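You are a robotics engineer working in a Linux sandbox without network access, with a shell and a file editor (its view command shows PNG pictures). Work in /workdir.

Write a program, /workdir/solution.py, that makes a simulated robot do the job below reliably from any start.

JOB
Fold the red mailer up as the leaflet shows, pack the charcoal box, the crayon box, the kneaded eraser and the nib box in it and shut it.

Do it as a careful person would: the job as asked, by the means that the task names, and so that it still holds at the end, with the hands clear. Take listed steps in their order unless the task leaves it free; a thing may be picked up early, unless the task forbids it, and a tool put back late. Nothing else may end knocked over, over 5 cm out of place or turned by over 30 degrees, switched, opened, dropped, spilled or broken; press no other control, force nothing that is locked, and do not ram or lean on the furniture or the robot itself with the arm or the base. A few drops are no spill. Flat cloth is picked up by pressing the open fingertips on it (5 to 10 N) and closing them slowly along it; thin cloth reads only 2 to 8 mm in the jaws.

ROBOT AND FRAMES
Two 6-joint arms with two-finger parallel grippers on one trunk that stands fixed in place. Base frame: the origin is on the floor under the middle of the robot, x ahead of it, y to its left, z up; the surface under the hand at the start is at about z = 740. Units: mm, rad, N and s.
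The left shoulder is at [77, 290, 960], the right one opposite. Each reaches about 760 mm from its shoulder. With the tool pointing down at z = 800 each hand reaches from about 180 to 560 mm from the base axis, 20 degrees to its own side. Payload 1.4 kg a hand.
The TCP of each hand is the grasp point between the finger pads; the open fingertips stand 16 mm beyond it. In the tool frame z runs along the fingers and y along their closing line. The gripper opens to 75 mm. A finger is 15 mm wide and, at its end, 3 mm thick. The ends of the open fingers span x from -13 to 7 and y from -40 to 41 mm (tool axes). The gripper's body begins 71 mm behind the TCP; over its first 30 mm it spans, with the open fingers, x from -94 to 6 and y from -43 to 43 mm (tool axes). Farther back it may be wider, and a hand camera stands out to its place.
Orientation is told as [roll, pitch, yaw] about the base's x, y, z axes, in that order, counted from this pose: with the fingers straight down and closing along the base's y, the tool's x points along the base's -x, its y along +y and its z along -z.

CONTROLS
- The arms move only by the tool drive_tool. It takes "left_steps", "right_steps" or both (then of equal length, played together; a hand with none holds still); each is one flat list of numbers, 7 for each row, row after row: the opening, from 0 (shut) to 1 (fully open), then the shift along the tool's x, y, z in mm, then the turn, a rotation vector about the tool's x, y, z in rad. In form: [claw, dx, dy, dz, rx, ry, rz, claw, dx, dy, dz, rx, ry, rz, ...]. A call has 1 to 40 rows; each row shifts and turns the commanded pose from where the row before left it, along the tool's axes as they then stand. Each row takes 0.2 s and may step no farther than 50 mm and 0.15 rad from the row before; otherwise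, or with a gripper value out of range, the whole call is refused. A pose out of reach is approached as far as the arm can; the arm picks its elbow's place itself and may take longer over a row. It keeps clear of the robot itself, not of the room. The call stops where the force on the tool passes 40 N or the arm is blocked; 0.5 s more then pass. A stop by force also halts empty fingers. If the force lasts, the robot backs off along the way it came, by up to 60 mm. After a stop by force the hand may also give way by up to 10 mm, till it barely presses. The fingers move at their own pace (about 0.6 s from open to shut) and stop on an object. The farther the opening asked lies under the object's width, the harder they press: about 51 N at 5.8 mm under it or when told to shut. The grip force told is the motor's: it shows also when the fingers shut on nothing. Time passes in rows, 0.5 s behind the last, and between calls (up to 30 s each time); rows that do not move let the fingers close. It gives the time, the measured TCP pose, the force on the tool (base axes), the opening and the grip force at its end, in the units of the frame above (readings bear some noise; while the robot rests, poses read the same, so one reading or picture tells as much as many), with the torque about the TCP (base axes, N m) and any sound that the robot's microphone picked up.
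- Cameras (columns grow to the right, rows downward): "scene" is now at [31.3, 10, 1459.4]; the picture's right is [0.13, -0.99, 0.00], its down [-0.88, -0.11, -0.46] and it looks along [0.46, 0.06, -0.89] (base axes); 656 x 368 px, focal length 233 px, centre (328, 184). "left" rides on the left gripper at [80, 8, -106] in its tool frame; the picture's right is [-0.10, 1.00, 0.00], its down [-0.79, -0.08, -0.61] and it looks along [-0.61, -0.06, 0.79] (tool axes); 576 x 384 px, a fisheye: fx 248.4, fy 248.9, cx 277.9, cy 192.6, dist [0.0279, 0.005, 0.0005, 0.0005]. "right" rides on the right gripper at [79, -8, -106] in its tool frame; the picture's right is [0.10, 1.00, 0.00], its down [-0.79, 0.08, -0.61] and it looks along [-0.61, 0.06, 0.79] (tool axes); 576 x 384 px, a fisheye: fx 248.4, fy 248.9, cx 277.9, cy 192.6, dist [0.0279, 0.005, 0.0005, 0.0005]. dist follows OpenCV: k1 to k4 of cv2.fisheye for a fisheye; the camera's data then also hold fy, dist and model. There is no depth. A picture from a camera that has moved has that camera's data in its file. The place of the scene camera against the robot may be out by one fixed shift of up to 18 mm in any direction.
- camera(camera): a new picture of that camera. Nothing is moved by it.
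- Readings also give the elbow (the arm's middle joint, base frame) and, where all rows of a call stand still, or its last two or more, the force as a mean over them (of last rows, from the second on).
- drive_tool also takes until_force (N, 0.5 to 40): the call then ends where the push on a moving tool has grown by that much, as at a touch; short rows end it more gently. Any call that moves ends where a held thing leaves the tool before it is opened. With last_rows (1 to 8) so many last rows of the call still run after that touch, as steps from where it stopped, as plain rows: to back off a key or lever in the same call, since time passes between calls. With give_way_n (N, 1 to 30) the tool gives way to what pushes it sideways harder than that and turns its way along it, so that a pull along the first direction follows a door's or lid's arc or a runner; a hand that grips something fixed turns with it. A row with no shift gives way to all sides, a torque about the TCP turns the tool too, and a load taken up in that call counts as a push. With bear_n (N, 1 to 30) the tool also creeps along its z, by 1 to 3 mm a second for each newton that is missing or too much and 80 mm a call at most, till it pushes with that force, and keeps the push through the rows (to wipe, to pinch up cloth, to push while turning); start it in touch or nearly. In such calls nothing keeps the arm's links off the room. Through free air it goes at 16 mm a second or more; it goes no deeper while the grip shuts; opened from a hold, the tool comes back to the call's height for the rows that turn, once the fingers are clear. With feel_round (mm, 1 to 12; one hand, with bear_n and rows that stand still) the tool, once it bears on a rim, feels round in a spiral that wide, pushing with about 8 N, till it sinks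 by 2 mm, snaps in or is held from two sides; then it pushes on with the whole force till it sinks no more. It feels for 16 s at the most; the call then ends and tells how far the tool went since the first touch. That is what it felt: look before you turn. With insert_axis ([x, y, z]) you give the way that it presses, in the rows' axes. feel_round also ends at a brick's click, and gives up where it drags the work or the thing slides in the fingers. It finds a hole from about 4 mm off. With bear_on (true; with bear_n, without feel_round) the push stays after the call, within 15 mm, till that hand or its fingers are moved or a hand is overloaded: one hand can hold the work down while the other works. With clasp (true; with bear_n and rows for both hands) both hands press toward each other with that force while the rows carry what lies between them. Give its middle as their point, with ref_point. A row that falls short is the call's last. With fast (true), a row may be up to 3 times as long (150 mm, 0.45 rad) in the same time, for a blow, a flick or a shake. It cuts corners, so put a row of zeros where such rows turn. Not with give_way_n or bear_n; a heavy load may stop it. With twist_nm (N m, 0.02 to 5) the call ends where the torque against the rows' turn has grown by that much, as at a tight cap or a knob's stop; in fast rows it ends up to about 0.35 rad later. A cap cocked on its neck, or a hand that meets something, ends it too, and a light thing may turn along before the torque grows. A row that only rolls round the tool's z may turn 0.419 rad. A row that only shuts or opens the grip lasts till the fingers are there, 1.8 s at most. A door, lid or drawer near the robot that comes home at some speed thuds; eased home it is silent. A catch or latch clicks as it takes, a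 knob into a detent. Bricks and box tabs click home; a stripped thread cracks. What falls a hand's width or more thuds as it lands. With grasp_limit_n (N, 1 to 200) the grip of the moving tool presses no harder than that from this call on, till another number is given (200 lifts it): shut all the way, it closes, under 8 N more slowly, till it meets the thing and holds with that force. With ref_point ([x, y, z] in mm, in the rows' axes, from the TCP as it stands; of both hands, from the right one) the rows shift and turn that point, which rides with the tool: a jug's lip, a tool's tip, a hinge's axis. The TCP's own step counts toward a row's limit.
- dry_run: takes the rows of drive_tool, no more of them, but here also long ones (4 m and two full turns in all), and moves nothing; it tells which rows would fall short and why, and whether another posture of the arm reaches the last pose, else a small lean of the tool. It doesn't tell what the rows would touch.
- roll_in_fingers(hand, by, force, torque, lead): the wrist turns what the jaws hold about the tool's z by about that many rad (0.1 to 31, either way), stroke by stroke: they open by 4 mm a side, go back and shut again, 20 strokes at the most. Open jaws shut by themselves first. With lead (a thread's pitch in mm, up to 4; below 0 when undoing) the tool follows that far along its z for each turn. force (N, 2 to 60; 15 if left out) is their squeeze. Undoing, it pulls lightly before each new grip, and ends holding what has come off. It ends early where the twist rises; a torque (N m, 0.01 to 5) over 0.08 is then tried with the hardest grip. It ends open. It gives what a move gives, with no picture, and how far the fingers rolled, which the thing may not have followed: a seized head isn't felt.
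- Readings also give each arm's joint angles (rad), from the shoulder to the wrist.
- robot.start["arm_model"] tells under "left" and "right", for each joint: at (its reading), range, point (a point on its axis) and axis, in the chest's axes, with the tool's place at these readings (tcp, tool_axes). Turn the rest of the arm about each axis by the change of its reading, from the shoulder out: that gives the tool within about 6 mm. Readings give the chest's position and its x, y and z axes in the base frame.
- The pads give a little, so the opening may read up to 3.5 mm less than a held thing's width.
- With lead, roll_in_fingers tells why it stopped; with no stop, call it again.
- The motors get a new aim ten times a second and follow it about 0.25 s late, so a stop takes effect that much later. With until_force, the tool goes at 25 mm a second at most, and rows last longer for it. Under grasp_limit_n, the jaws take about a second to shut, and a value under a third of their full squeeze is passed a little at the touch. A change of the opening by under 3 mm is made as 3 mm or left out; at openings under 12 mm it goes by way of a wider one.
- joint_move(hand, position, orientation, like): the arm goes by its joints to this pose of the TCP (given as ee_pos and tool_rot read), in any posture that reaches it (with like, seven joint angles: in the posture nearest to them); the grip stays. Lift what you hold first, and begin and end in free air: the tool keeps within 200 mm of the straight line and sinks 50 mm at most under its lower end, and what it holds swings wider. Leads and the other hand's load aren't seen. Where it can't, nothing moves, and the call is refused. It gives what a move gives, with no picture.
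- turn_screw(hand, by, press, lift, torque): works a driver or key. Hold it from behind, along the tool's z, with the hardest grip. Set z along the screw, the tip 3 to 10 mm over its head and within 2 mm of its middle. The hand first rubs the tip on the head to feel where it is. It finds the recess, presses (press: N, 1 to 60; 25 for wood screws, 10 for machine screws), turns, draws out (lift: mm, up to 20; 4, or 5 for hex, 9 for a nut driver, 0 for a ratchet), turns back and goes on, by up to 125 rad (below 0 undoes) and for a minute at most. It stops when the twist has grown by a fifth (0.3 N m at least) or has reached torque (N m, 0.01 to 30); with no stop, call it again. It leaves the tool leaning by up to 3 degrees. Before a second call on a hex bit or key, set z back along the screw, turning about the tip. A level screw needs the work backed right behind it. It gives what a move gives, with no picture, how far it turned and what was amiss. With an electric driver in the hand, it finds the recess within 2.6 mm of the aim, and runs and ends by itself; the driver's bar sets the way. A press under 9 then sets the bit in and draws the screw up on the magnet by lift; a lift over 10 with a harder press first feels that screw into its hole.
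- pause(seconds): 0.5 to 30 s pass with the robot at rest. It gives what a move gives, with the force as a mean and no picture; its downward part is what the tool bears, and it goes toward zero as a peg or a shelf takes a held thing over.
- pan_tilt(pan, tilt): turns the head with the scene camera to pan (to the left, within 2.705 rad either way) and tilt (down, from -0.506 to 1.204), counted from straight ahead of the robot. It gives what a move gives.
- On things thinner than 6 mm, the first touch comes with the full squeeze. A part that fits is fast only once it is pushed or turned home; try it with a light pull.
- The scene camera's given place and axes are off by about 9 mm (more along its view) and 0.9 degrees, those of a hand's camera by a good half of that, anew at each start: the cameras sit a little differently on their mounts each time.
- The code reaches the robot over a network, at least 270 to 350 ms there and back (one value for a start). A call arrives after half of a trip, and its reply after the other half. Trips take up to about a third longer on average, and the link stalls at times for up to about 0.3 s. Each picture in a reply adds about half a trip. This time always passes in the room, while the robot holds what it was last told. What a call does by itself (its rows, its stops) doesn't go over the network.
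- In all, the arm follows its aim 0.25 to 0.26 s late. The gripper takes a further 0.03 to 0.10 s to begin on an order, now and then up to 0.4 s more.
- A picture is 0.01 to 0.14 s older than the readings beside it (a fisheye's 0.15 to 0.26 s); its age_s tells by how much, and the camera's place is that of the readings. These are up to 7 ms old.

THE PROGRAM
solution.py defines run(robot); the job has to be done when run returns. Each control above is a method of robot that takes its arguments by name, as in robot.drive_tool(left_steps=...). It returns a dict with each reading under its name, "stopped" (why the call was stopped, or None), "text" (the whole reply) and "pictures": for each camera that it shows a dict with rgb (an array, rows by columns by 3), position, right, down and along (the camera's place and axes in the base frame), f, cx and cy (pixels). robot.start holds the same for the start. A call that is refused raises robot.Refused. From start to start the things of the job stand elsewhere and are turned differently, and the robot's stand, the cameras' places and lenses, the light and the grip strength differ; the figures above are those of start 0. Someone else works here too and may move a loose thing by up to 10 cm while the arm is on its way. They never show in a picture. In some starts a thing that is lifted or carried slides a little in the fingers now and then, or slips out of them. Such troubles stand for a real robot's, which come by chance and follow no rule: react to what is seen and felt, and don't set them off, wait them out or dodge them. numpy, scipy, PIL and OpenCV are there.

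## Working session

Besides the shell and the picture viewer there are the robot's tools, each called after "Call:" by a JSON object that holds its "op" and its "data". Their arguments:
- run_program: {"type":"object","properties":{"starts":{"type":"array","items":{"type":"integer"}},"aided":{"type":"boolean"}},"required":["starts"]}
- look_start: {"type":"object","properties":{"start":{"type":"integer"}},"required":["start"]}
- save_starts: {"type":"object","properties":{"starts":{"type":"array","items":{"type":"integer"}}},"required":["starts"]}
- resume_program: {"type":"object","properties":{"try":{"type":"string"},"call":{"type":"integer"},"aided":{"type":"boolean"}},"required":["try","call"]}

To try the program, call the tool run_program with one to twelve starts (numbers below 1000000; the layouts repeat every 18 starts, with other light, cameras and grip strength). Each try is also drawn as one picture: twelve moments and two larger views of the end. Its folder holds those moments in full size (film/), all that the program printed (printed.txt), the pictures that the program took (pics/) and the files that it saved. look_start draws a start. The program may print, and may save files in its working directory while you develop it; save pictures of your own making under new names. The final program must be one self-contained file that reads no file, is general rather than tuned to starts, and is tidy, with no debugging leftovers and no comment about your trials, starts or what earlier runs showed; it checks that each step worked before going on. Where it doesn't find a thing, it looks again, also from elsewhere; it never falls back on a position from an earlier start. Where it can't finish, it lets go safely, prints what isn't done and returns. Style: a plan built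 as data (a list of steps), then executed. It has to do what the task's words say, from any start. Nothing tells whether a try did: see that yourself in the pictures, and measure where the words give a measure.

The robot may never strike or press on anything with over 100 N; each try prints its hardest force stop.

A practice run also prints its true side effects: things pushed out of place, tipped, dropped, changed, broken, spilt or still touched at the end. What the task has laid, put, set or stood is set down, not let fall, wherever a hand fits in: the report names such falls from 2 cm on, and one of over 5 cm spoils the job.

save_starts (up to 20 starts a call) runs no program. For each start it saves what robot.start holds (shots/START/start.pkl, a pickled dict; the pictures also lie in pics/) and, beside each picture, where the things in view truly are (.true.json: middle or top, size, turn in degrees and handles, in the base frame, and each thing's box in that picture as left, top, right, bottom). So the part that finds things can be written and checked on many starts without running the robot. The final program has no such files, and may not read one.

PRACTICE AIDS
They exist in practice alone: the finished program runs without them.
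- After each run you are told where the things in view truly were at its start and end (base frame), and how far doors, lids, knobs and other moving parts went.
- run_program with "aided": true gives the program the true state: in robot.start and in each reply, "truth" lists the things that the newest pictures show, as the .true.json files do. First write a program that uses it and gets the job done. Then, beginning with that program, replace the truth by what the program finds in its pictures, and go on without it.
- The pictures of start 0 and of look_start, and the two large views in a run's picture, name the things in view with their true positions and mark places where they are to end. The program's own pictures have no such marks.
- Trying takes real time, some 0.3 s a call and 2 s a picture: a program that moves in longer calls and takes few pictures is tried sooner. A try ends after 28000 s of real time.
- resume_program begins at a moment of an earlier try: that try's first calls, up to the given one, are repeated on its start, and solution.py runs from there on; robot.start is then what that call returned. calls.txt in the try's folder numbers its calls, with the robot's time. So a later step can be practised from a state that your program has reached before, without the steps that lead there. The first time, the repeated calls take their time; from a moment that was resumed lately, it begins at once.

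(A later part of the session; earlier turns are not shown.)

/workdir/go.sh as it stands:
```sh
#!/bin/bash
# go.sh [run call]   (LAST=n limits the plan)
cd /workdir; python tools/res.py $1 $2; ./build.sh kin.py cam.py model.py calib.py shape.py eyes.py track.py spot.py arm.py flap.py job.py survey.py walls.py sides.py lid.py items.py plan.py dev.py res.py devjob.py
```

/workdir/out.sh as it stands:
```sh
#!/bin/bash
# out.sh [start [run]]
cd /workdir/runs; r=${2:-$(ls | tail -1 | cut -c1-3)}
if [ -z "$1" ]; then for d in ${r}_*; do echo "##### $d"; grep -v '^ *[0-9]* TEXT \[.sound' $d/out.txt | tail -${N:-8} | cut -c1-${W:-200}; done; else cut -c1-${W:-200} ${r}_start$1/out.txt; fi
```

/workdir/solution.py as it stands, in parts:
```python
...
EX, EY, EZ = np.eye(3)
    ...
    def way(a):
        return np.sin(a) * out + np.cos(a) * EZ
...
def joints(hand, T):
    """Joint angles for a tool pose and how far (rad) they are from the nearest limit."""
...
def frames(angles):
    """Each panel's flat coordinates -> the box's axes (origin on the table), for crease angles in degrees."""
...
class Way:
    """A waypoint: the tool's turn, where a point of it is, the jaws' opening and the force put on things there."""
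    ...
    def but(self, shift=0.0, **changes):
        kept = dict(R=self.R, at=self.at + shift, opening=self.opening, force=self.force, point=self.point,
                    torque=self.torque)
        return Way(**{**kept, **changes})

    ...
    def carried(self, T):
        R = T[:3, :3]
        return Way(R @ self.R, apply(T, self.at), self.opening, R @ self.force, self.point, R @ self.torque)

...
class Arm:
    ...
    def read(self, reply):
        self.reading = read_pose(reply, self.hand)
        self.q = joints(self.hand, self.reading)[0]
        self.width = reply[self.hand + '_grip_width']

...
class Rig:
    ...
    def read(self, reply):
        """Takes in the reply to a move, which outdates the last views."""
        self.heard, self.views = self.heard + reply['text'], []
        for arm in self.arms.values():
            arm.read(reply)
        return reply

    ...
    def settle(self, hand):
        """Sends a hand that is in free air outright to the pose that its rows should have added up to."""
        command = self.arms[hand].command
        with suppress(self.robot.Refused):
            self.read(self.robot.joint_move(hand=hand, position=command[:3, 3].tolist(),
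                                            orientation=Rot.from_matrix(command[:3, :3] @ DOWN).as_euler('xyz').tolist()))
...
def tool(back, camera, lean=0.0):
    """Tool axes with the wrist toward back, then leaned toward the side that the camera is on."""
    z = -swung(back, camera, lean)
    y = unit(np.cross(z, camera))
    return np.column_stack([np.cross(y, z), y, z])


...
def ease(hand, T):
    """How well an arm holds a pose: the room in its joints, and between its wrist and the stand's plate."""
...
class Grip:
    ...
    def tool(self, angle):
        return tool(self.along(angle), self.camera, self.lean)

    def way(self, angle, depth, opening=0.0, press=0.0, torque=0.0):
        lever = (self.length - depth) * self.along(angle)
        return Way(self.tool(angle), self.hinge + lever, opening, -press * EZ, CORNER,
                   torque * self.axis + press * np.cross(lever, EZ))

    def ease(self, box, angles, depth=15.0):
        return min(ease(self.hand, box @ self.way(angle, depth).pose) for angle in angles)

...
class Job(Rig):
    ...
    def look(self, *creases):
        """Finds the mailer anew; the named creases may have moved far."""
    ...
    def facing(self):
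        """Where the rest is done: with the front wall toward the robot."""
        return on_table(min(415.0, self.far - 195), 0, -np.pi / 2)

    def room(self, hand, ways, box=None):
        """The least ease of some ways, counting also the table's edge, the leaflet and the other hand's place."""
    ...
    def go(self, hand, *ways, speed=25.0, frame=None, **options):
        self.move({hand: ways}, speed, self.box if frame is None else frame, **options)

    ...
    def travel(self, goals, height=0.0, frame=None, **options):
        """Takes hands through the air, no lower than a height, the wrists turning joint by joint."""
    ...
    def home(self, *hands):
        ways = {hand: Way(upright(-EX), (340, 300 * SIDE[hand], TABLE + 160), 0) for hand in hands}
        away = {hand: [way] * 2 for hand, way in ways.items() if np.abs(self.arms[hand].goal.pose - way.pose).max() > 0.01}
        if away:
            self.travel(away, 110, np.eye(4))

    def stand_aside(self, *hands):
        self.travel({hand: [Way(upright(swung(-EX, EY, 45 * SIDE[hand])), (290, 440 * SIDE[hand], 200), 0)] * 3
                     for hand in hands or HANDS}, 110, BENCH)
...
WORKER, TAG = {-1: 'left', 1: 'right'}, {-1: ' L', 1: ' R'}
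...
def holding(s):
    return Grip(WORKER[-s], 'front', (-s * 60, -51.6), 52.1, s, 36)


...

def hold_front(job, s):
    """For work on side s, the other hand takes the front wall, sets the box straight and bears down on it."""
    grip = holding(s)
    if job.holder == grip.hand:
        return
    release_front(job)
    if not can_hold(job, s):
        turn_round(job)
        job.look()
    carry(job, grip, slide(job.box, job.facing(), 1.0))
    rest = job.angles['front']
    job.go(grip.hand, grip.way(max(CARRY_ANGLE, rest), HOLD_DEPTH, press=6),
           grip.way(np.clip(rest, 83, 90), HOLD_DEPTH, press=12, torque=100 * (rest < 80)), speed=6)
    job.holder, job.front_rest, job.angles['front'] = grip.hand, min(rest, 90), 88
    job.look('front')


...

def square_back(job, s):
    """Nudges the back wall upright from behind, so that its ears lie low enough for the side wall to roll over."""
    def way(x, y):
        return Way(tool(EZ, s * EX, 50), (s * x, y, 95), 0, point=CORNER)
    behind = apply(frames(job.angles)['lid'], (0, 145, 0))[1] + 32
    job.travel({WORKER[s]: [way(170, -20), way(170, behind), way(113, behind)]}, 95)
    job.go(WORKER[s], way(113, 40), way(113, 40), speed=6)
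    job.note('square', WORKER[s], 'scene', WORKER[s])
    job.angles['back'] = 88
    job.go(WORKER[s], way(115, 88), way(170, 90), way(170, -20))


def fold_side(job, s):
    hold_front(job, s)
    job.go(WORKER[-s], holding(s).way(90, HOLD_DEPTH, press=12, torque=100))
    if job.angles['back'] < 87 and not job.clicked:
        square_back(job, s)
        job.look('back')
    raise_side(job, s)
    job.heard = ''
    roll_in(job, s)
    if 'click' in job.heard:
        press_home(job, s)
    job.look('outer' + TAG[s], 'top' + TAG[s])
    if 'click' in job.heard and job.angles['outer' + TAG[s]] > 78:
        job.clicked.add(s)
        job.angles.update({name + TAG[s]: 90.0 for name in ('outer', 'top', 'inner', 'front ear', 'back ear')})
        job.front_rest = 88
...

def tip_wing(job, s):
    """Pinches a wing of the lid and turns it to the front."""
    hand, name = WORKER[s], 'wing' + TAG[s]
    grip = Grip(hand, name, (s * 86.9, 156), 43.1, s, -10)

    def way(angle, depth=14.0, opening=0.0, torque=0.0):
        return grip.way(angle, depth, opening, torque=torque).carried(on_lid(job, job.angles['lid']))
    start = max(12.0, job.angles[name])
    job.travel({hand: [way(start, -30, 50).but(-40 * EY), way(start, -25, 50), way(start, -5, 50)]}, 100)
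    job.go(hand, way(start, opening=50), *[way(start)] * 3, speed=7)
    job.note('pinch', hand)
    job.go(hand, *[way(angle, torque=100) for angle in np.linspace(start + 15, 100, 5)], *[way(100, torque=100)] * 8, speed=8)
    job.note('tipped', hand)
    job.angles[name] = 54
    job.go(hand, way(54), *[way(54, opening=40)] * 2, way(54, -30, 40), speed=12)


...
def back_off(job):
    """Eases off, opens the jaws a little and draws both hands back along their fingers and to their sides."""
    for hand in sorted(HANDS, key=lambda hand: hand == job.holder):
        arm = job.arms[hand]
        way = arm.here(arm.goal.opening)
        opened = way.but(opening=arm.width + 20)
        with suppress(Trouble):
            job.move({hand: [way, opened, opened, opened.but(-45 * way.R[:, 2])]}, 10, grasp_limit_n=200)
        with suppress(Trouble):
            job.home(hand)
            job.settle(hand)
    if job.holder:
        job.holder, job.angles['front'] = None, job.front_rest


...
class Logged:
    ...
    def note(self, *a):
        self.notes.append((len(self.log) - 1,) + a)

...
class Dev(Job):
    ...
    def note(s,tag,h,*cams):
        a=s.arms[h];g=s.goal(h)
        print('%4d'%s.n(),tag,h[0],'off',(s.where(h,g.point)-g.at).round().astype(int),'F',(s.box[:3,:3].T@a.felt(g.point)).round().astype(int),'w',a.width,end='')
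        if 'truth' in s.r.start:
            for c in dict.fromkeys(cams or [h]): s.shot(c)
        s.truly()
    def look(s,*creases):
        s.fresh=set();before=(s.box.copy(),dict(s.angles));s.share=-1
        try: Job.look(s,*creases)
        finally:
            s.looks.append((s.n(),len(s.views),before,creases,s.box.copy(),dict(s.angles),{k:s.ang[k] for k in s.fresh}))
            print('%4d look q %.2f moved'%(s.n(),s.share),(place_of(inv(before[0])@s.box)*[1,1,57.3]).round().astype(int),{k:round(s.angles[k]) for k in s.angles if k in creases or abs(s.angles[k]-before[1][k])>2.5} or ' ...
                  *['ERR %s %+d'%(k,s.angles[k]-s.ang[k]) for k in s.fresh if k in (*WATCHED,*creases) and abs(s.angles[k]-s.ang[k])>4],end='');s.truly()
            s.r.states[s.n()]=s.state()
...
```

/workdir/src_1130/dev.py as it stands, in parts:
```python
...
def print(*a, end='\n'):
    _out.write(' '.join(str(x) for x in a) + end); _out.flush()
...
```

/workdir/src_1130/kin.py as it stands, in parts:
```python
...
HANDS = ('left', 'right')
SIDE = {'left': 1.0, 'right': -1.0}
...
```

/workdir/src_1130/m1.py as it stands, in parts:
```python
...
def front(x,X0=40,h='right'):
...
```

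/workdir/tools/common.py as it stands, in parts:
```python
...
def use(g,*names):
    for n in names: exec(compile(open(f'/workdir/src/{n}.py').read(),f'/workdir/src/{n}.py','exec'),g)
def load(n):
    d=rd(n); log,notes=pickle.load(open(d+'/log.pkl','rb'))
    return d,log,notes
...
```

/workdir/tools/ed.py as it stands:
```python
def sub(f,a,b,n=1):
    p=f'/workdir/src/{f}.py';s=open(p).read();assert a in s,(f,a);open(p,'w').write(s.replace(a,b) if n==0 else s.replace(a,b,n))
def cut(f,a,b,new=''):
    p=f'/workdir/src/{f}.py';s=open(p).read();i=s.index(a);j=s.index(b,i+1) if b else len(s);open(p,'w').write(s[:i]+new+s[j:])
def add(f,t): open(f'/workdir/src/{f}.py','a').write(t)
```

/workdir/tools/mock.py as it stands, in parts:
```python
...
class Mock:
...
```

```bash
cd /workdir && cat > tools/drift.py <<'E'
import sys;sys.path.insert(0,'tools')
from common import *
use(globals(),'kin','cam','model','calib','shape','arm','flap')
for d in sorted(sum([glob.glob('runs/%s_*'%a) for a in sys.argv[1:]],[])):
    log=pickle.load(open(d+'/log.pkl','rb'))[0];S=pickle.load(open(d+'/states.pkl','rb'));print(d)
    for h in HANDS:
        out=[]
        for i,(n,k,r) in enumerate(log):
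            if n=='drive_tool' and h+'_steps' in k and i in S and i>60:
                a=pickle.loads(S[i])['arms'][h]
                if np.abs(a['goal'][1]-(340,300*SIDE[h],900)).max()<0.1:
                    out.append('%d:%s'%(i,','.join('%d'%v for v in (a['command'][:3,3]-r[h+'_ee_pos']).round())))
        print(' ',h,' '.join(out))
E
python tools/drift.py 087
```

```text
runs/087_start13
  left 67:4,0,-1 91:1,0,-1 136:1,0,-2 147:-3,4,0 158:-2,2,0 213:3,2,5 229:2,0,1 249:1,1,1 300:1,2,1 314:-4,0,1 321:-4,0,2 330:2,2,5 355:0,-2,0 364:0,1,5 388:3,0,0 397:3,1,5 420:1,1,1 429:2,1,5 448:2,-1,0 457:-1,-2,-4
  right 67:3,1,6 79:3,1,6 103:-4,0,3 114:-2,-1,2 125:3,-1,1 169:3,0,4 180:2,0,2 191:-2,-1,3 202:1,-1,1 232:-5,-1,3 249:-3,0,1 263:-4,0,2 272:2,0,0 286:-1,-1,3 293:-2,-1,1 451:1,-2,0 460:-1,1,-4
runs/087_start16
  left 67:1,1,1 78:5,1,0 135:2,0,5 146:3,5,0 172:2,3,-1 185:3,5,0 236:1,3,0 250:-3,1,1 257:-2,2,2 266:2,3,5 295:1,-1,2 367:4,2,0 388:5,-1,0 411:1,-2,1 434:1,3,0 471:2,-1,0 523:2,2,1
  right 67:4,-1,0 78:4,0,-1 90:0,-1,2 102:-2,-1,4 113:2,0,1 124:0,-2,2 157:-1,-1,3 185:-2,-1,3 199:1,-1,3 208:3,-2,1 222:0,-3,4 229:-2,-1,2 302:2,-1,-2 333:3,-1,0 346:3,-3,0 360:3,0,2 395:2,-1,1 420:-3,0,4 449:3,1,1 471:2,2,1 486:2,-1,1 523:2,-1,6
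runs/087_start3
  left 67:6,-2,-1 80:-3,2,1 124:2,1,-2 135:3,3,-1 146:1,4,-1 172:2,4,-1 185:3,4,-1 236:2,3,-1 250:-3,2,1 257:-3,2,1 266:3,3,4 287:3,2,-2 355:3,2,-1 376:2,0,-2 398:3,1,-2 428:3,0,-3 480:3,3,-2
  right 67:2,-1,0 91:-3,-3,2 102:-3,-3,2 113:-2,-5,2 157:-4,-3,2 185:-3,-2,2 199:-1,-2,2 208:2,-4,0 222:-3,-1,2 229:-3,-1,2 294:1,-5,1 327:2,-1,1 340:1,-3,1 348:2,-1,1 383:3,-3,1 413:3,0,2 443:3,0,2 480:5,-2,8
runs/087_start4
  left 67:5,-1,-1 84:3,-1,-2 107:5,-2,-1 119:0,-1,2 131:-3,-1,3 153:-3,4,4 219:3,-2,6 234:2,2,0 247:3,2,0 305:2,1,1 319:-2,0,4 326:-2,-1,2 335:5,2,5 360:1,1,-2 430:3,2,-2 451:2,-1,-1 473:2,1,-1 495:4,0,-2 503:-3,1,1 522:1,0,0 574:2,3,-1
  right 67:6,1,0 84:4,1,0 96:-2,1,2 107:4,0,1 142:4,-4,5 164:0,-2,2 175:4,-2,0 186:2,-3,0 197:0,-1,1 208:-2,-3,2 247:-2,0,1 261:0,2,1 270:4,0,0 284:-1,1,3 291:-1,1,2 298:-2,0,2 367:2,-2,1 396:3,0,0 409:4,-1,0 423:4,0,0 458:3,-2,-1 495:2,-1,-1 506:0,-2,-5 537:2,-1,-1 574:4,-2,7
runs/087_start8
  left 67:3,1,0 111:0,3,3 144:1,1,4 159:3,2,1 172:2,2,0 204:1,-1,0 232:2,2,-1 246:-3,-1,1 253:-2,0,2 262:1,3,5 283:3,2,1 353:1,3,1 374:1,0,-1 396:1,0,0 426:2,0,0 478:0,3,1
  right 67:1,0,1 78:-3,2,2 89:2,1,0 100:2,-2,1 111:1,-1,0 122:-2,-3,2 133:-2,-2,3 172:3,-1,8 186:-3,1,4 195:1,1,1 218:-5,-1,3 225:-5,-1,2 290:1,-2,0 319:1,-1,0 332:0,-3,0 346:1,-2,0 381:0,-4,1 411:2,-2,1 441:1,0,0 478:1,-4,4
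runs/087_start9
  left 95:-1,0,1 128:2,0,6 139:4,2,0 188:3,3,-4 197:0,-1,-3
  right 83:0,-1,0 106:1,-3,-3 117:-1,0,2 150:0,-1,3 161:7,-17,-56 172:12,-16,-50 183:9,-18,-57 191:11,-14,-57 200:-1,-1,-6
```

```bash
cd /workdir && cat tools/push.py tools/layouts.py tools/check.py
```

```text
import sys;sys.path.insert(0,'/workdir/tools')
from view import *
os.chdir('/tmp');g={};exec(compile(open('/workdir/solution.py').read(),'/workdir/solution.py','exec'),g)
from layouts import *

for ST in eval(sys.argv[1]):
    x=g['Job'](Mock(g,ST));x.box=g['on_table'](*L[ST][:2],np.radians(L[ST][2]));x.far=foot[ST];x.near=near[ST];o=[]
    f=lambda:(*g['apply'](x.box,g['MIDDLE'])[:2].round().astype(int).tolist(),round(np.degrees(g['place_of'](x.box)[2])));o.append(f())
    try:
        while not x.lies_at(x.sideways(),15,7) and len(o)<9:
            G,p=g['best_carry'](x);o.append('[%.2f]'%min(x.room(G.hand,G.ways_to_take()+G.ways_to_pry()*(x.angles[G.name]<9)),*[x.room(G.hand,G.ways_to_slide(),b) for b in p]));x.box=p[-1];x.angles[G.name]=15;o.append('%s %s %d'%(G.hand[0],G.name,G.lean)+str(f()))
    except g['Trouble']: o.append('STUCK')
    print(ST,x.near,x.far,*o)
L=[(362,-55,70),(377,3,-87),(465,150,-43),(354,-79,-129),(486,-78,139),(476,15,-107),(442,-68,85),(399,-32,93),(409,67,111),(460,33,-61),(431,23,-73),(428,-80,-77),(432,-74,-63),(410,-9,-172),(431,-78,-97),(316,-28,-79),(329,-65,-67),(464,122,-80)]
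foot=[640,725,710,655,780,705,700,710,620,800,710,730,680,680,680,600,670,655]
near=[197,254,308,191,332,293,308,233,233,359,284,263,233,245,224,203,209,269]
import sys;sys.path.insert(0,'/workdir/tools')
from view import *
import traceback
os.chdir('/tmp');g={};exec(compile(open('/workdir/solution.py').read(),'/workdir/solution.py','exec'),g);g['print']=lambda *a,**k:None
from layouts import L,foot,near
from data import truth
ST=int(sys.argv[1]);m=Mock(g,ST);x=g['Job'](m);rows={h:[] for h in x.arms}
_ap=g['arm_parts']
def thin(h,T,w):
    at=g['chain'](h,g['joints'](h,T)[0])[2];return _ap(h,T,w)[:-2]+[g['rod'](at[2],at[3],45),g['rod'](at[1],at[2],45)]
g['arm_parts']=thin
orig=g['Arm'].row;total=[0];shots=[]
def row(a,w):
    r=orig(a,w);rows[a.hand].append((w.pose,w.opening,min(a.solve(w)[1],g['joints'](a.hand,a.command)[1]),a.command));return r
g['Arm'].row=row
def drive(**kw):
    n=max(map(len,rows.values()));best=(99,-1,-1);st=(99,-1,-1);low=(999,-1);room=9;far=0;total[0]+=n*.2+.9
    S={k:v for k,v in slabs(g,x.box,x.angles).items() if x.angles['back']<=70 or k not in('lid','tuck','wing L','wing R')};names=list(S);card=((99,0,0),'');lid=((99,0,0),'')
    U={k:v for k,v in slabs(g,x.box,{**x.angles,'back':90,'tuck':max(15,x.angles['tuck'])}).items() if k in('lid','tuck','wing L','wing R')} if x.angles['back']>70 else {}
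    for k in list(range(0,n,3))+[n-1]:
        P={};C={}
        for h,a in x.arms.items():
            T,o,r,c=rows[h][k] if rows[h] else (a.goal.pose,a.goal.opening,9,a.command);C[h]=g['arm_parts'](h,c,o);P[h]=g['arm_parts'](h,T,o);room=min(room,r)
            if rows[h]:
                st=min(st,closest(P[h][:-1],[STAND],99),closest(C[h][:-1],[STAND],99));low=min([low]+[(p[:,2].min()-740,i) for i,p in enumerate(P[h]) if i not in(0,5,1,6)])
                Q=np.vstack(P[h]);far=max(far,(Q[:,0]-.15*(Q[:,2]-740)).max())
        card=min([card]+[(closest([p for i,p in enumerate(P[h]) if i not in(0,1,5,6)],list(S.values()),99),h+' row %d/%d'%(k,n)) for h in rows])
        if U: lid=min([lid]+[(closest([p+1e3*(i in(0,1,5,6)) for i,p in enumerate(P[h])],list(U.values()),99),h+' row %d/%d'%(k,n)) for h in rows])
        best=min(best,closest(P['left'],P['right'],99),closest(C['left'],C['right'],99))
    m.n+=1
    if card[0][0]<(5 if card[0][1] in(0,3) else 14): print(m.n,'card',card[1],'%.0f'%card[0][0],[n for i,n in enumerate(NAMES) if i not in(0,1,5,6)][card[0][1]],names[card[0][2]],[s.name for s in traceback.extract_stack() if 'solution' in s.filename][:2])
    if lid[0][0]<15: print(m.n,'LID',lid[1],'%.0f'%lid[0][0],NAMES[lid[0][1]],list(U)[lid[0][2]],[s.name for s in traceback.extract_stack() if 'solution' in s.filename][:2])
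    if best[0]<20 or st[0]<20 or low[0]<8 or room<.08 or far>x.far-8:
        f=[s for s in traceback.extract_stack() if 'solution' in s.filename and s.name not in('move','go','travel','main')]
        print(m.n,'/'.join(s.name+':%d'%s.lineno for s in f),[h for h in rows if rows[h]],'arms %.0f %s %s'%(best[0],NAMES[best[1]],NAMES[best[2]]),'stand %.0f %s'%(st[0],NAMES[st[1]]),'low %.0f %s'%(low[0],NAMES[low[1]]),'room %.2f'%room,'far %d'%(far-x.far))
    r={'text':'left_ click','stopped':None}
    for h,a in x.arms.items():
        T=g['forward'](h,a.aim);rows[h].clear()
        r.update({h+'_ee_pos':T[:3,3],h+'_tool_rot':g['Rot'].from_matrix(T[:3,:3]@g['DOWN']).as_euler('xyz'),h+'_grip_width':max(2,a.goal.opening),h+'_force':[0,0,0],h+'_grasp_force':0})
    m.log.append((0,0,r));return r
m.drive_tool=drive;m.pause=lambda **k:None
x.note=x.tell=x.tell_seek=x.begin=lambda *a:None
x.look=lambda *a:x.home(*[h for h in g['HANDS'] if h!=x.holder]);x.view=lambda c:None;g['seek']=lambda *a:True;g['holds']=lambda *a:True
T={}
for f in glob.glob(f'/workdir/shots/{ST}/pics/*true.json'):
    t=json.load(open(f));T.update(truth(g,t if isinstance(t,list) else t['things'],np.eye(4))['things'])
x.items={n:T[n] for n in g['ITEMS']};x.box=g['on_table'](*L[ST][:2],np.radians(L[ST][2]));x.far=float(os.environ.get('FAR',foot[ST]));x.near=near[ST];x.stand_aside()
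try:
    for step in g['PLAN'][1:int(os.environ.get('LAST',99))]:
        for _ in range(step.tries):
            if not step.done(x): step.act(x);x.look()
        if not step.done(x): print('NOT DONE',step.name)
    print('ok',m.n,'calls %.0f s'%total[0])
except g['Trouble'] as e: print('call',m.n+1,e,step.name,{h:a.aim.round(2) for h,a in x.arms.items()},[s.name+':%d'%s.lineno for s in traceback.extract_tb(e.__traceback__)][1:-1])
```

```bash
cd /workdir && ./go.sh && sed -i 's/^from layouts import \*/from layouts import *\nif os.environ.get("NOWING"): g["SPOTS"].pop("wing L");g["SPOTS"].pop("wing R")/' tools/push.py && (time python tools/push.py "range(18)" > /tmp/p1.txt) 2>&1 | grep real & cd /workdir; sleep 3; NOWING=1 python tools/push.py "range(18)" > /tmp/p2.txt; wait; cat /tmp/p1.txt; echo; cat /tmp/p2.txt | grep -vxFf /tmp/p1.txt
```

```text
real	4m38.684s
0 197 640 (329, -43, 70) [0.29] r front ear L 18(395, -75, 30) [0.36] r front 18(395, -75, 10)
1 254 725 (412, 5, -87) [0.26] r front ear R 0(418, -24, -52) [0.27] r front ear R 32(380, -75, -25) [0.52] l tuck 18(430, -75, 10)
2 308 710 (489, 176, -43) [0.55] l front 32(485, 148, -37) [0.36] r front 0(458, -75, 10)
3 191 655 (381, -101, -129) [0.23] r wing R 18(390, -93, -85) [0.22] r front ear R 0(360, -75, -41) [0.22] l tuck 32(410, -75, 10)
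4 332 780 (463, -104, 139) [0.13] r front ear R 32(454, -96, 125) [0.38] l front ear R 18(444, -86, 103) [0.32] r front ear L 32(432, -75, 24) [0.35] r front 18(482, -75, 10)
5 293 705 (509, 5, -107) [0.53] l front ear L 18(473, -20, -92) [0.26] r front ear R 18(393, -75, -34) [0.45] l tuck 32(443, -75, 10)
6 308 700 (407, -65, 85) [0.39] r front ear L 32(455, -75, 24) [0.57] r front 32(455, -75, 10)
7 233 710 (364, -34, 93) [0.36] r front ear L 32(430, -75, 24) [0.37] r front 18(430, -75, 10)
8 233 620 (376, 54, 111) [0.20] l front ear R 32(325, -75, 46) [0.31] r front 32(375, -75, 10)
9 359 800 (491, 50, -61) [0.08] r front ear R 32(459, -75, -33) [0.19] r front 32(509, -75, 10)
10 284 710 (464, 33, -73) [0.24] r front ear R 18(384, -75, -32) [0.45] l tuck 32(434, -75, 10)
11 263 730 (462, -72, -77) [0.30] r front ear R 18(380, -75, -34) [0.40] l tuck 32(430, -75, 10)
12 233 680 (463, -58, -63) [0.31] r front ear R 32(380, -75, -26) [0.45] l tuck 18(430, -75, 10)
13 245 680 (415, -44, -172) [0.47] r tuck 18(400, -57, 158) [0.23] l front 32(388, -68, 121) [0.15] r front ear L 32(430, -75, 25) [0.55] l tuck 0(430, -75, 10)
14 224 680 (466, -82, -97) [0.17] r front ear R 18(380, -75, -33) [0.42] l tuck 32(430, -75, 10)
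15 203 600 (350, -21, -79) [0.23] r wing R 32(305, -75, -35) [0.30] l tuck 32(355, -75, 10)
16 209 670 (361, -51, -67) [0.12] r front ear R 0(374, -73, -39) [0.31] l tuck 32(425, -75, 10)
17 269 655 (498, 128, -80) [0.18] r front ear R 32(360, -75, -18) [0.44] l tuck 18(410, -75, 10)

3 191 655 (381, -101, -129) [0.14] l front ear L 0(404, -80, -85) [0.22] r front ear R 0(360, -75, -41) [0.22] l tuck 32(410, -75, 10)
4 332 780 (463, -104, 139) [0.04] r tuck 0(441, -84, 103) [0.33] r front ear L 32(482, -75, 24) [0.46] l tuck 0(482, -75, 10)
15 203 600 (350, -21, -79) STUCK
```

```bash
cd /workdir && python - <<'E'
import sys;sys.path.insert(0,'tools')
from ed import *
sub('lid','''def tip_wing(job, s):
    """Pinches a wing of the lid and turns it to the front."""''','''def tip_wing(job, s, to):
    """Pinches a wing of the lid and turns it to an angle."""''')
sub('lid','''    start = max(12.0, job.angles[name])
''','''    hold_front(job, s)
    start = max(12.0, job.angles[name])
    rest = 0.68 * to - 15 * np.sign(to)
''')
sub('lid','''    job.go(hand, *[way(angle, torque=100) for angle in np.linspace(start + 15, 100, 5)], *[way(100, torque=100)] * 8, speed=8)
''','''    job.go(hand, *[way(angle, torque=100 * np.sign(to)) for angle in (*np.linspace(start, to, 6)[1:], *[to] * 8)], speed=8)
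''')
sub('lid','''    job.angles[name] = 54
    job.go(hand, way(54), *[way(54, opening=40)] * 2, way(54, -30, 40), speed=12)
''','''    job.angles[name] = rest
    job.go(hand, way(rest), *[way(rest, opening=40)] * 2, way(rest, -30, 40), speed=12)
''')
sub('lid','tip_wing(job, s)\n','tip_wing(job, s, 100)\n')
sub('sides','''    job.go(WORKER[-s], holding(s).way(90''','''    if job.angles['wing' + TAG[s]] > 14:
        tip_wing(job, s, -25)
        job.look('wing' + TAG[s])
    job.go(WORKER[-s], holding(s).way(90''')
sub('job','''            self.travel(away, 110, np.eye(4))
''','''            self.travel(away, 110, np.eye(4))
        for hand in away:
            self.settle(hand)
''')
sub('plan','''            job.settle(hand)
''','')
E
./go.sh; cat > /tmp/b.py <<'E'
import sys;sys.path.insert(0,'/workdir/tools')
from view import *
os.chdir('/tmp');g={};exec(compile(open('/workdir/solution.py').read(),'/workdir/solution.py','exec'),g)
x=g['Job'](Mock(g,13));x.near=245
for far in (600,680):
  x.far=far;x.box=x.facing();x.angles.update(back=81,lid=-7)
  for s in (1,):
   for lean in (-10,0,-25):
    G=g['Grip'](g['WORKER'][s],'wing'+g['TAG'][s],(s*86.9,156),43.1,s,lean)
    print(far,lean,[(a,round(float(x.room(G.hand,[G.way(a,14).carried(g['on_lid'](x,-7))])),2),round(float(g['ease'](G.hand,x.box@G.way(a,14).carried(g['on_lid'](x,-7)).pose)),2)) for a in (35,12,0,-10,-18,-25,-32)])
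E
python /tmp/b.py
```

```text
600 -10 [(35, 0.68, 0.68), (12, 0.26, 0.26), (0, 0.13, 0.13), (-10, -0.77, -0.77), (-18, -1.03, -1.03), (-25, -1.15, -1.15), (-32, -1.22, -1.22)]
600 0 [(35, 0.29, 0.29), (12, 0.19, 0.19), (0, -0.04, -0.04), (-10, -1.48, -1.48), (-18, -1.48, -1.48), (-25, -1.48, -1.48), (-32, -1.48, -1.48)]
600 -25 [(35, 0.82, 0.82), (12, 0.47, 0.47), (0, 0.27, 0.3), (-10, -0.15, -0.15), (-18, -0.62, -0.62), (-25, -0.77, -0.77), (-32, -0.87, -0.87)]
680 -10 [(35, 0.72, 0.72), (12, 0.26, 0.26), (0, 0.13, 0.13), (-10, -0.77, -0.77), (-18, -1.04, -1.04), (-25, -1.15, -1.15), (-32, -1.22, -1.22)]
680 0 [(35, 0.32, 0.32), (12, 0.18, 0.18), (0, -0.04, -0.04), (-10, -1.48, -1.48), (-18, -1.48, -1.48), (-25, -1.48, -1.48), (-32, -1.48, -1.48)]
680 -25 [(35, 0.82, 0.82), (12, 0.46, 0.46), (0, 0.25, 0.25), (-10, -0.25, -0.25), (-18, -0.62, -0.62), (-25, -0.77, -0.77), (-32, -0.88, -0.88)]
```

```bash
cd /workdir && cp src_1130/lid.py src/lid.py && python - <<'E'
import sys;sys.path.insert(0,'tools')
from ed import *
sub('sides','''        tip_wing(job, s, -25)
''','''        flatten_wing(job, s)
''')
sub('sides','''def square_back(''','''def flatten_wing(job, s):
    """Pinches a bent wing of the lid from above and turns it back, out of the side wall's way."""
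    hand, name = WORKER[s], 'wing' + TAG[s]

    def way(angle, opening=0.0, y=168.0):
        T = frames({**job.angles, name: angle})[name]
        return Way(tool(EY, -s * EX, -20), (s * 112, y, 0), opening).carried(T)
    start = job.angles[name]
    job.travel({hand: [way(start, 36, 215).but(s * 50 * EX), way(start, 36, 205)]}, 160)
    job.go(hand, way(start, 36), *[way(start)] * 3, *[way(angle) for angle in np.linspace(start, -28, 5)], *[way(-28)] * 5, speed=8)
    job.note('flat', hand, hand, 'scene')
    job.angles[name] = 0
    job.go(hand, way(0), way(0, 30), way(0, 30), way(0, 30, 205), way(0, 30, 215).but(s * 50 * EX), speed=12)


def square_back(''')
E
./go.sh; cat > /tmp/b.py <<'E'
import sys;sys.path.insert(0,'/workdir/tools')
from view import *
os.chdir('/tmp');g={};exec(compile(open('/workdir/solution.py').read(),'/workdir/solution.py','exec'),g);P=print;globals().update({k:v for k,v in g.items() if k!='print'})
x=g['Job'](Mock(g,13));x.near=245
for far in (600,680):
  x.far=far;x.box=x.facing();x.angles.update(back=81,lid=-7)
  for s in (1,):
   for lean in (0,-10,-20,-30,-40):
    name='wing R'
    def way(angle, opening=0.0, y=168.0):
        T = frames({**x.angles, name: angle})[name]
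        return Way(tool(EY, -s * EX, lean), (s * 112, y, 0), opening).carried(T)
    print(far,lean,[(a,round(float(x.room('right',[way(a)])),2),round(float(ease('right',x.box@way(a).pose)),2),round(float(ease('right',x.box@way(a,0,215).but(50*EX).pose)),2)) for a in (38,0,-28)])
E
python /tmp/b.py
```

```text
600 0 [(38, -0.52, -0.52, -0.41), (0, -0.24, -0.24, -0.44), (-28, -0.32, -0.32, -0.4)]
600 -10 [(38, -0.51, -0.51, -0.39), (0, -0.03, -0.03, -0.4), (-28, -0.34, -0.34, -0.43)]
600 -20 [(38, -0.5, -0.5, -0.37), (0, 0.11, 0.11, -0.16), (-28, -0.36, -0.36, -0.47)]
600 -30 [(38, -0.52, -0.52, -0.37), (0, 0.2, 0.2, -0.06), (-28, -0.41, -0.41, -0.53)]
600 -40 [(38, -0.55, -0.55, -0.39), (0, 0.26, 0.26, 0.02), (-28, -0.46, -0.46, -0.59)]
680 0 [(38, -0.52, -0.52, -0.41), (0, -0.34, -0.34, -0.43), (-28, -0.31, -0.31, -0.39)]
680 -10 [(38, -0.5, -0.5, -0.38), (0, -0.11, -0.11, -0.4), (-28, -0.33, -0.33, -0.43)]
680 -20 [(38, -0.5, -0.5, -0.37), (0, 0.06, 0.06, -0.29), (-28, -0.36, -0.36, -0.47)]
680 -30 [(38, -0.51, -0.51, -0.37), (0, 0.15, 0.15, -0.12), (-28, -0.4, -0.4, -0.52)]
680 -40 [(38, -0.54, -0.54, -0.39), (0, 0.21, 0.21, -0.03), (-28, -0.46, -0.46, -0.59)]
```

```bash
cd /workdir && cat > /tmp/b.py <<'E'
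import sys;sys.path.insert(0,'/workdir/tools')
from view import *
os.chdir('/tmp');g={};exec(compile(open('/workdir/solution.py').read(),'/workdir/solution.py','exec'),g);P=print;globals().update({k:v for k,v in g.items() if k!='print'})
x=g['Job'](Mock(g,13));x.near=245
for far in (680,):
  x.far=far;x.box=x.facing();x.angles.update(back=81,lid=-7)
  s=1
  for cam in (1,-1):
   for lean in (0,20,40,50,60,70,80):
    name='wing R'
    def way(angle, opening=0.0, y=168.0):
        T = frames({**x.angles, name: angle})[name]
        return Way(tool(EY, cam*s * EX, cam*lean), (s * 112, y, 0), opening).carried(T)
    print(cam,lean,[(a,round(float(ease('right',x.box@way(a).pose)),2)) for a in (38,20,0,-15,-28)],joints('right',x.box@way(38).pose)[0],joints('right',x.box@way(-28).pose)[0])
E
python /tmp/b.py
```

```text
1 0 [(38, -0.31), (20, -0.31), (0, -0.31), (-15, -0.32), (-28, -0.32)] [ 0.43  1.32  0.24  1.84  1.45 -0.49] [ 0.45  1.3   0.24  1.85  1.45 -1.62]
1 20 [(38, 0.08), (20, 0.02), (0, -0.23), (-15, -0.31), (-28, -0.38)] [ 0.37  0.94  0.86  1.29  1.3  -0.49] [ 0.33  1.32  0.24  1.91  1.14 -1.76]
1 40 [(38, 0.47), (20, 0.31), (0, 0.07), (-15, -0.35), (-28, -0.5)] [ 0.3   0.59  1.52  0.68  1.12 -0.45] [ 0.22  1.38  0.24  2.03  0.85 -1.95]
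1 50 [(38, 0.68), (20, 0.47), (0, 0.14), (-15, -0.4), (-28, -0.6)] [ 0.26  0.48  1.77  0.38  1.03 -0.4 ] [ 0.17  1.43  0.24  2.13  0.71 -2.08]
1 60 [(38, 0.88), (20, 0.63), (0, 0.21), (-15, -0.48), (-28, -0.74)] [ 0.23  0.41  1.99  0.06  0.95 -0.33] [ 0.13  1.49  0.24  2.27  0.6  -2.25]
1 70 [(38, 0.84), (20, 0.5), (0, 0.27), (-15, -0.64), (-28, -0.93)] [ 0.2   0.39  2.18 -0.31  0.88 -0.23] [ 0.1   1.57  0.24  2.46  0.5  -2.5 ]
1 80 [(38, 0.71), (20, 0.4), (0, 0.13), (-15, -0.96), (-28, -1.19)] [ 0.17  0.43  2.34 -0.73  0.83 -0.1 ] [ 0.07  1.66  0.24  2.72  0.44 -2.81]
-1 0 [(38, -0.52), (20, -0.17), (0, -0.34), (-15, -0.33), (-28, -0.31)] [0.34 0.96 0.84 1.6  1.48 2.57] [0.29 1.33 0.24 1.84 1.49 1.36]
-1 20 [(38, -0.5), (20, -0.11), (0, 0.06), (-15, -0.31), (-28, -0.36)] [0.27 0.61 1.5  1.01 1.29 2.55] [0.18 1.4  0.24 1.89 1.19 1.23]
-1 40 [(38, -0.54), (20, -0.11), (0, 0.21), (-15, -0.34), (-28, -0.46)] [0.2  0.44 1.94 0.45 1.09 2.59] [0.11 1.5  0.24 1.99 0.91 1.07]
-1 50 [(38, -0.6), (20, -0.15), (0, 0.27), (-15, -0.38), (-28, -0.54)] [0.18 0.41 2.13 0.13 0.99 2.65] [0.08 1.56 0.24 2.07 0.77 0.96]
-1 60 [(38, -0.69), (20, -0.24), (0, 0.31), (-15, -0.44), (-28, -0.66)] [ 0.16  0.43  2.29 -0.23  0.91  2.74] [0.06 1.63 0.24 2.19 0.65 0.81]
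-1 70 [(38, -0.82), (20, -0.41), (0, 0.31), (-15, -0.57), (-28, -0.82)] [ 0.15  0.53  2.41 -0.66  0.84  2.87] [0.05 1.71 0.24 2.35 0.55 0.61]
-1 80 [(38, -0.98), (20, -0.71), (0, 0.13), (-15, -0.84), (-28, -1.05)] [ 0.15  0.71  2.48 -1.13  0.81  3.03] [0.05 1.8  0.24 2.58 0.47 0.32]
```

```bash
cd /workdir && W=170 ./out.sh 13 087 | sed -n '3,/== 236/p'
```

```text
    near 251.0
== 58 find the things to pack t=142
== 58 make room t=142
    seek nib box ['r'] 0.17 [ 462.  -314.    -1.4] err [0. 0. 0.]
    seek nib box ['s'] 0.0 [ 448.  -272.    -1.5] err [0. 0. 0.]
  66 TEXT ['stopped in row 16 (right hand): the held thing left the tool; the commanded']
  70 look q 0.93 moved [1 0 0]  | true [0 0 0]  
== 70 make room t=181
  82 look q 0.93 moved [0 0 0]  | true [0 0 0]  
== 82 make room t=213
  94 look q 0.93 moved [0 0 0]  | true [0 0 0]  
== 94 make room t=242
 106 look q 0.93 moved [0 0 0]  | true [0 0 0]  
== 106 slide the mailer round t=271
 109 closed r off [ 4 -1  2] F [  0  -8 -23] w 62.0 | true [0 2 0]  
 111 pry r off [5 0 1] F [  0  -6 -22] w 51.1 | true [0 2 0]  {'tuck': 47}
 117 look q 0.94 moved [-1 -5  0] {'tuck': 21} | true [0 0 0]  {'tuck': 21}
== 117 slide the mailer round t=312
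 119 taken r off [ 0 -6  5] F [ 1  1 -1] w 2.3 | true [ 1 -8  0]  {'tuck': 38}
 121 slid r off [-3 -3  2] F [ 1  0 -4] w 2.3 | true [-2 -3  1]  {'tuck': 68}
 128 look q 0.93 moved [ -1 -10   0] {'tuck': 36} | true [-1  1  0]  {'tuck': 35}
== 128 slide the mailer round t=348
 131 closed l off [ 0 -1  3] F [ -1   9 -24] w 65.5 | true [ 0 -1  0]  
 133 pry l off [ 3 -3 -1] F [  1   7 -21] w 49.1 | true [-1  4  1]  {'front': 39}
 139 look q 0.91 moved [-1  6  1] {'front': 15} | true [0 1 0]  {'front': 17}
== 139 slide the mailer round t=384
 141 taken l off [-1  0  6] F [ 0  1 -2] w 2.3 | true [5 6 0] z 3 tilt 2 {'front': 37}
 143 slid l off [-1  2  5] F [-1  0 -4] w 2.3 | true [4 7 0]  {'front': 67}
 150 look q 0.91 moved [ 5 16  1] {'front': 32} | true [0 0 0]  
== 150 slide the mailer round t=418
 152 taken l off [-1  2  7] F [ 0  0 -2] w 2.3 | true [10 12  0]  {'front': 40}
 154 slid l off [ 3  9 10] F [-2 -1 -7] w 2.3 | true [12 17  2]  {'front': 65}
 161 look q 0.90 moved [11 22  1] {'front': 32} | true [0 0 1]  
== 161 slide the mailer round t=449
 164 closed r off [0 1 2] F [  8   0 -23] w 60.1 | true [-3  0  1]  
 166 pry r off [-2  4  0] F [  6   0 -20] w 45.6 | true [0 0 0]  {'wing L': 46}
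 172 look q 0.90 moved [ 4 -2 -1] {'wing L': 21} | true [-1  0  0]  {'wing L': 22}
== 172 slide the mailer round t=484
 174 taken r off [ 4 -2  1] F [-1  1  0] w 2.0 | true [5 3 0]  {'wing L': 41}
 176 slid r off [-3 -1  1] F [ 0  0 -3] w 2.0 | true [-2  4  1]  {'wing L': 71}
 183 look q 0.91 moved [5 4 0] {'wing L': 35} | true [0 1 0]  {'wing L': 36}
== 183 slide the mailer round t=515
 186 closed r off [-1 -6  5] F [  8   1 -22] w 62.8 | true [-3 -5  0] z 21 tilt 23 {'front': 23, 'outer L': 4}
 188 pry r off [-7 -8  2] F [  8   2 -20] w 45.6 | true [-2 -5  0] z 20 tilt 23 {'front ear L': 42}
 194 look q 0.91 moved [ 3 -2  2] {'front': 26, 'front ear L': 19} | true [-1  1  0]  {'outer L': 1}
== 194 slide the mailer round t=548
 196 taken r off [-1 -3  2] F [ 1  0 -1] w 2.3 | true [ 3 -4 -6] z 14 tilt 15 
 198 slid r off [ 8 -3  3] F [-3  2  2] w 2.3 | true [ 9 -1 -3] z 13 tilt 14 {'front ear L': 68}
 205 look q 0.92 moved [10 -3 -2] {'tuck': 32, 'front ear L': 38} | true [ 0 -2  0]  {'front': 27, 'front ear L': 38}
== 205 slide the mailer round t=584
 207 taken l off [0 0 2] F [ 0 -1 -2] w 2.0 | true [ 1 -4  0]  {'tuck': 41}
 209 slid l off [ 0 -4  4] F [ 0  1 -2] w 2.0 | true [ 3 -6  0]  {'tuck': 69}
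 216 look q 0.92 moved [ 2 -9  0] {'tuck': 34} | true [ 0 -1  0]  {'tuck': 37}
== 216 raise the back wall t=608
 220 taken l off [6 1 4] F [ 0 -2 -2] w 2.0 | true [ 0 -1  1]  {'tuck': 40}
 222 drawn l off [7 6 2] F [ 0 -3  4] w 2.0 | true [0 0 2]  {'tuck': -27, 'lid': 6, 'back': 94}
 227 TEXT ['stopped in row 1 (right hand): the force on the tool passed its limit at 40']
raise the back wall: a move was cut short: stopped in row 1 (right hand): the force on the tool passed its limit at 40 N (the readings are from after the stop); the comma
    ['raise_back:1283', 'draw_back_up:1266', 'go:949', 'move:1914']
 236 look q 0.91 moved [-3 -6  1] {'back': 41, 'lid': 2, 'tuck': 5, 'back ear L': -2, 'back ear R': -1, 'wing R': 1} | true [ 0 -1  0]  {'tuck': 4, 'back': 43}
== 236 raise the back wall t=658
```

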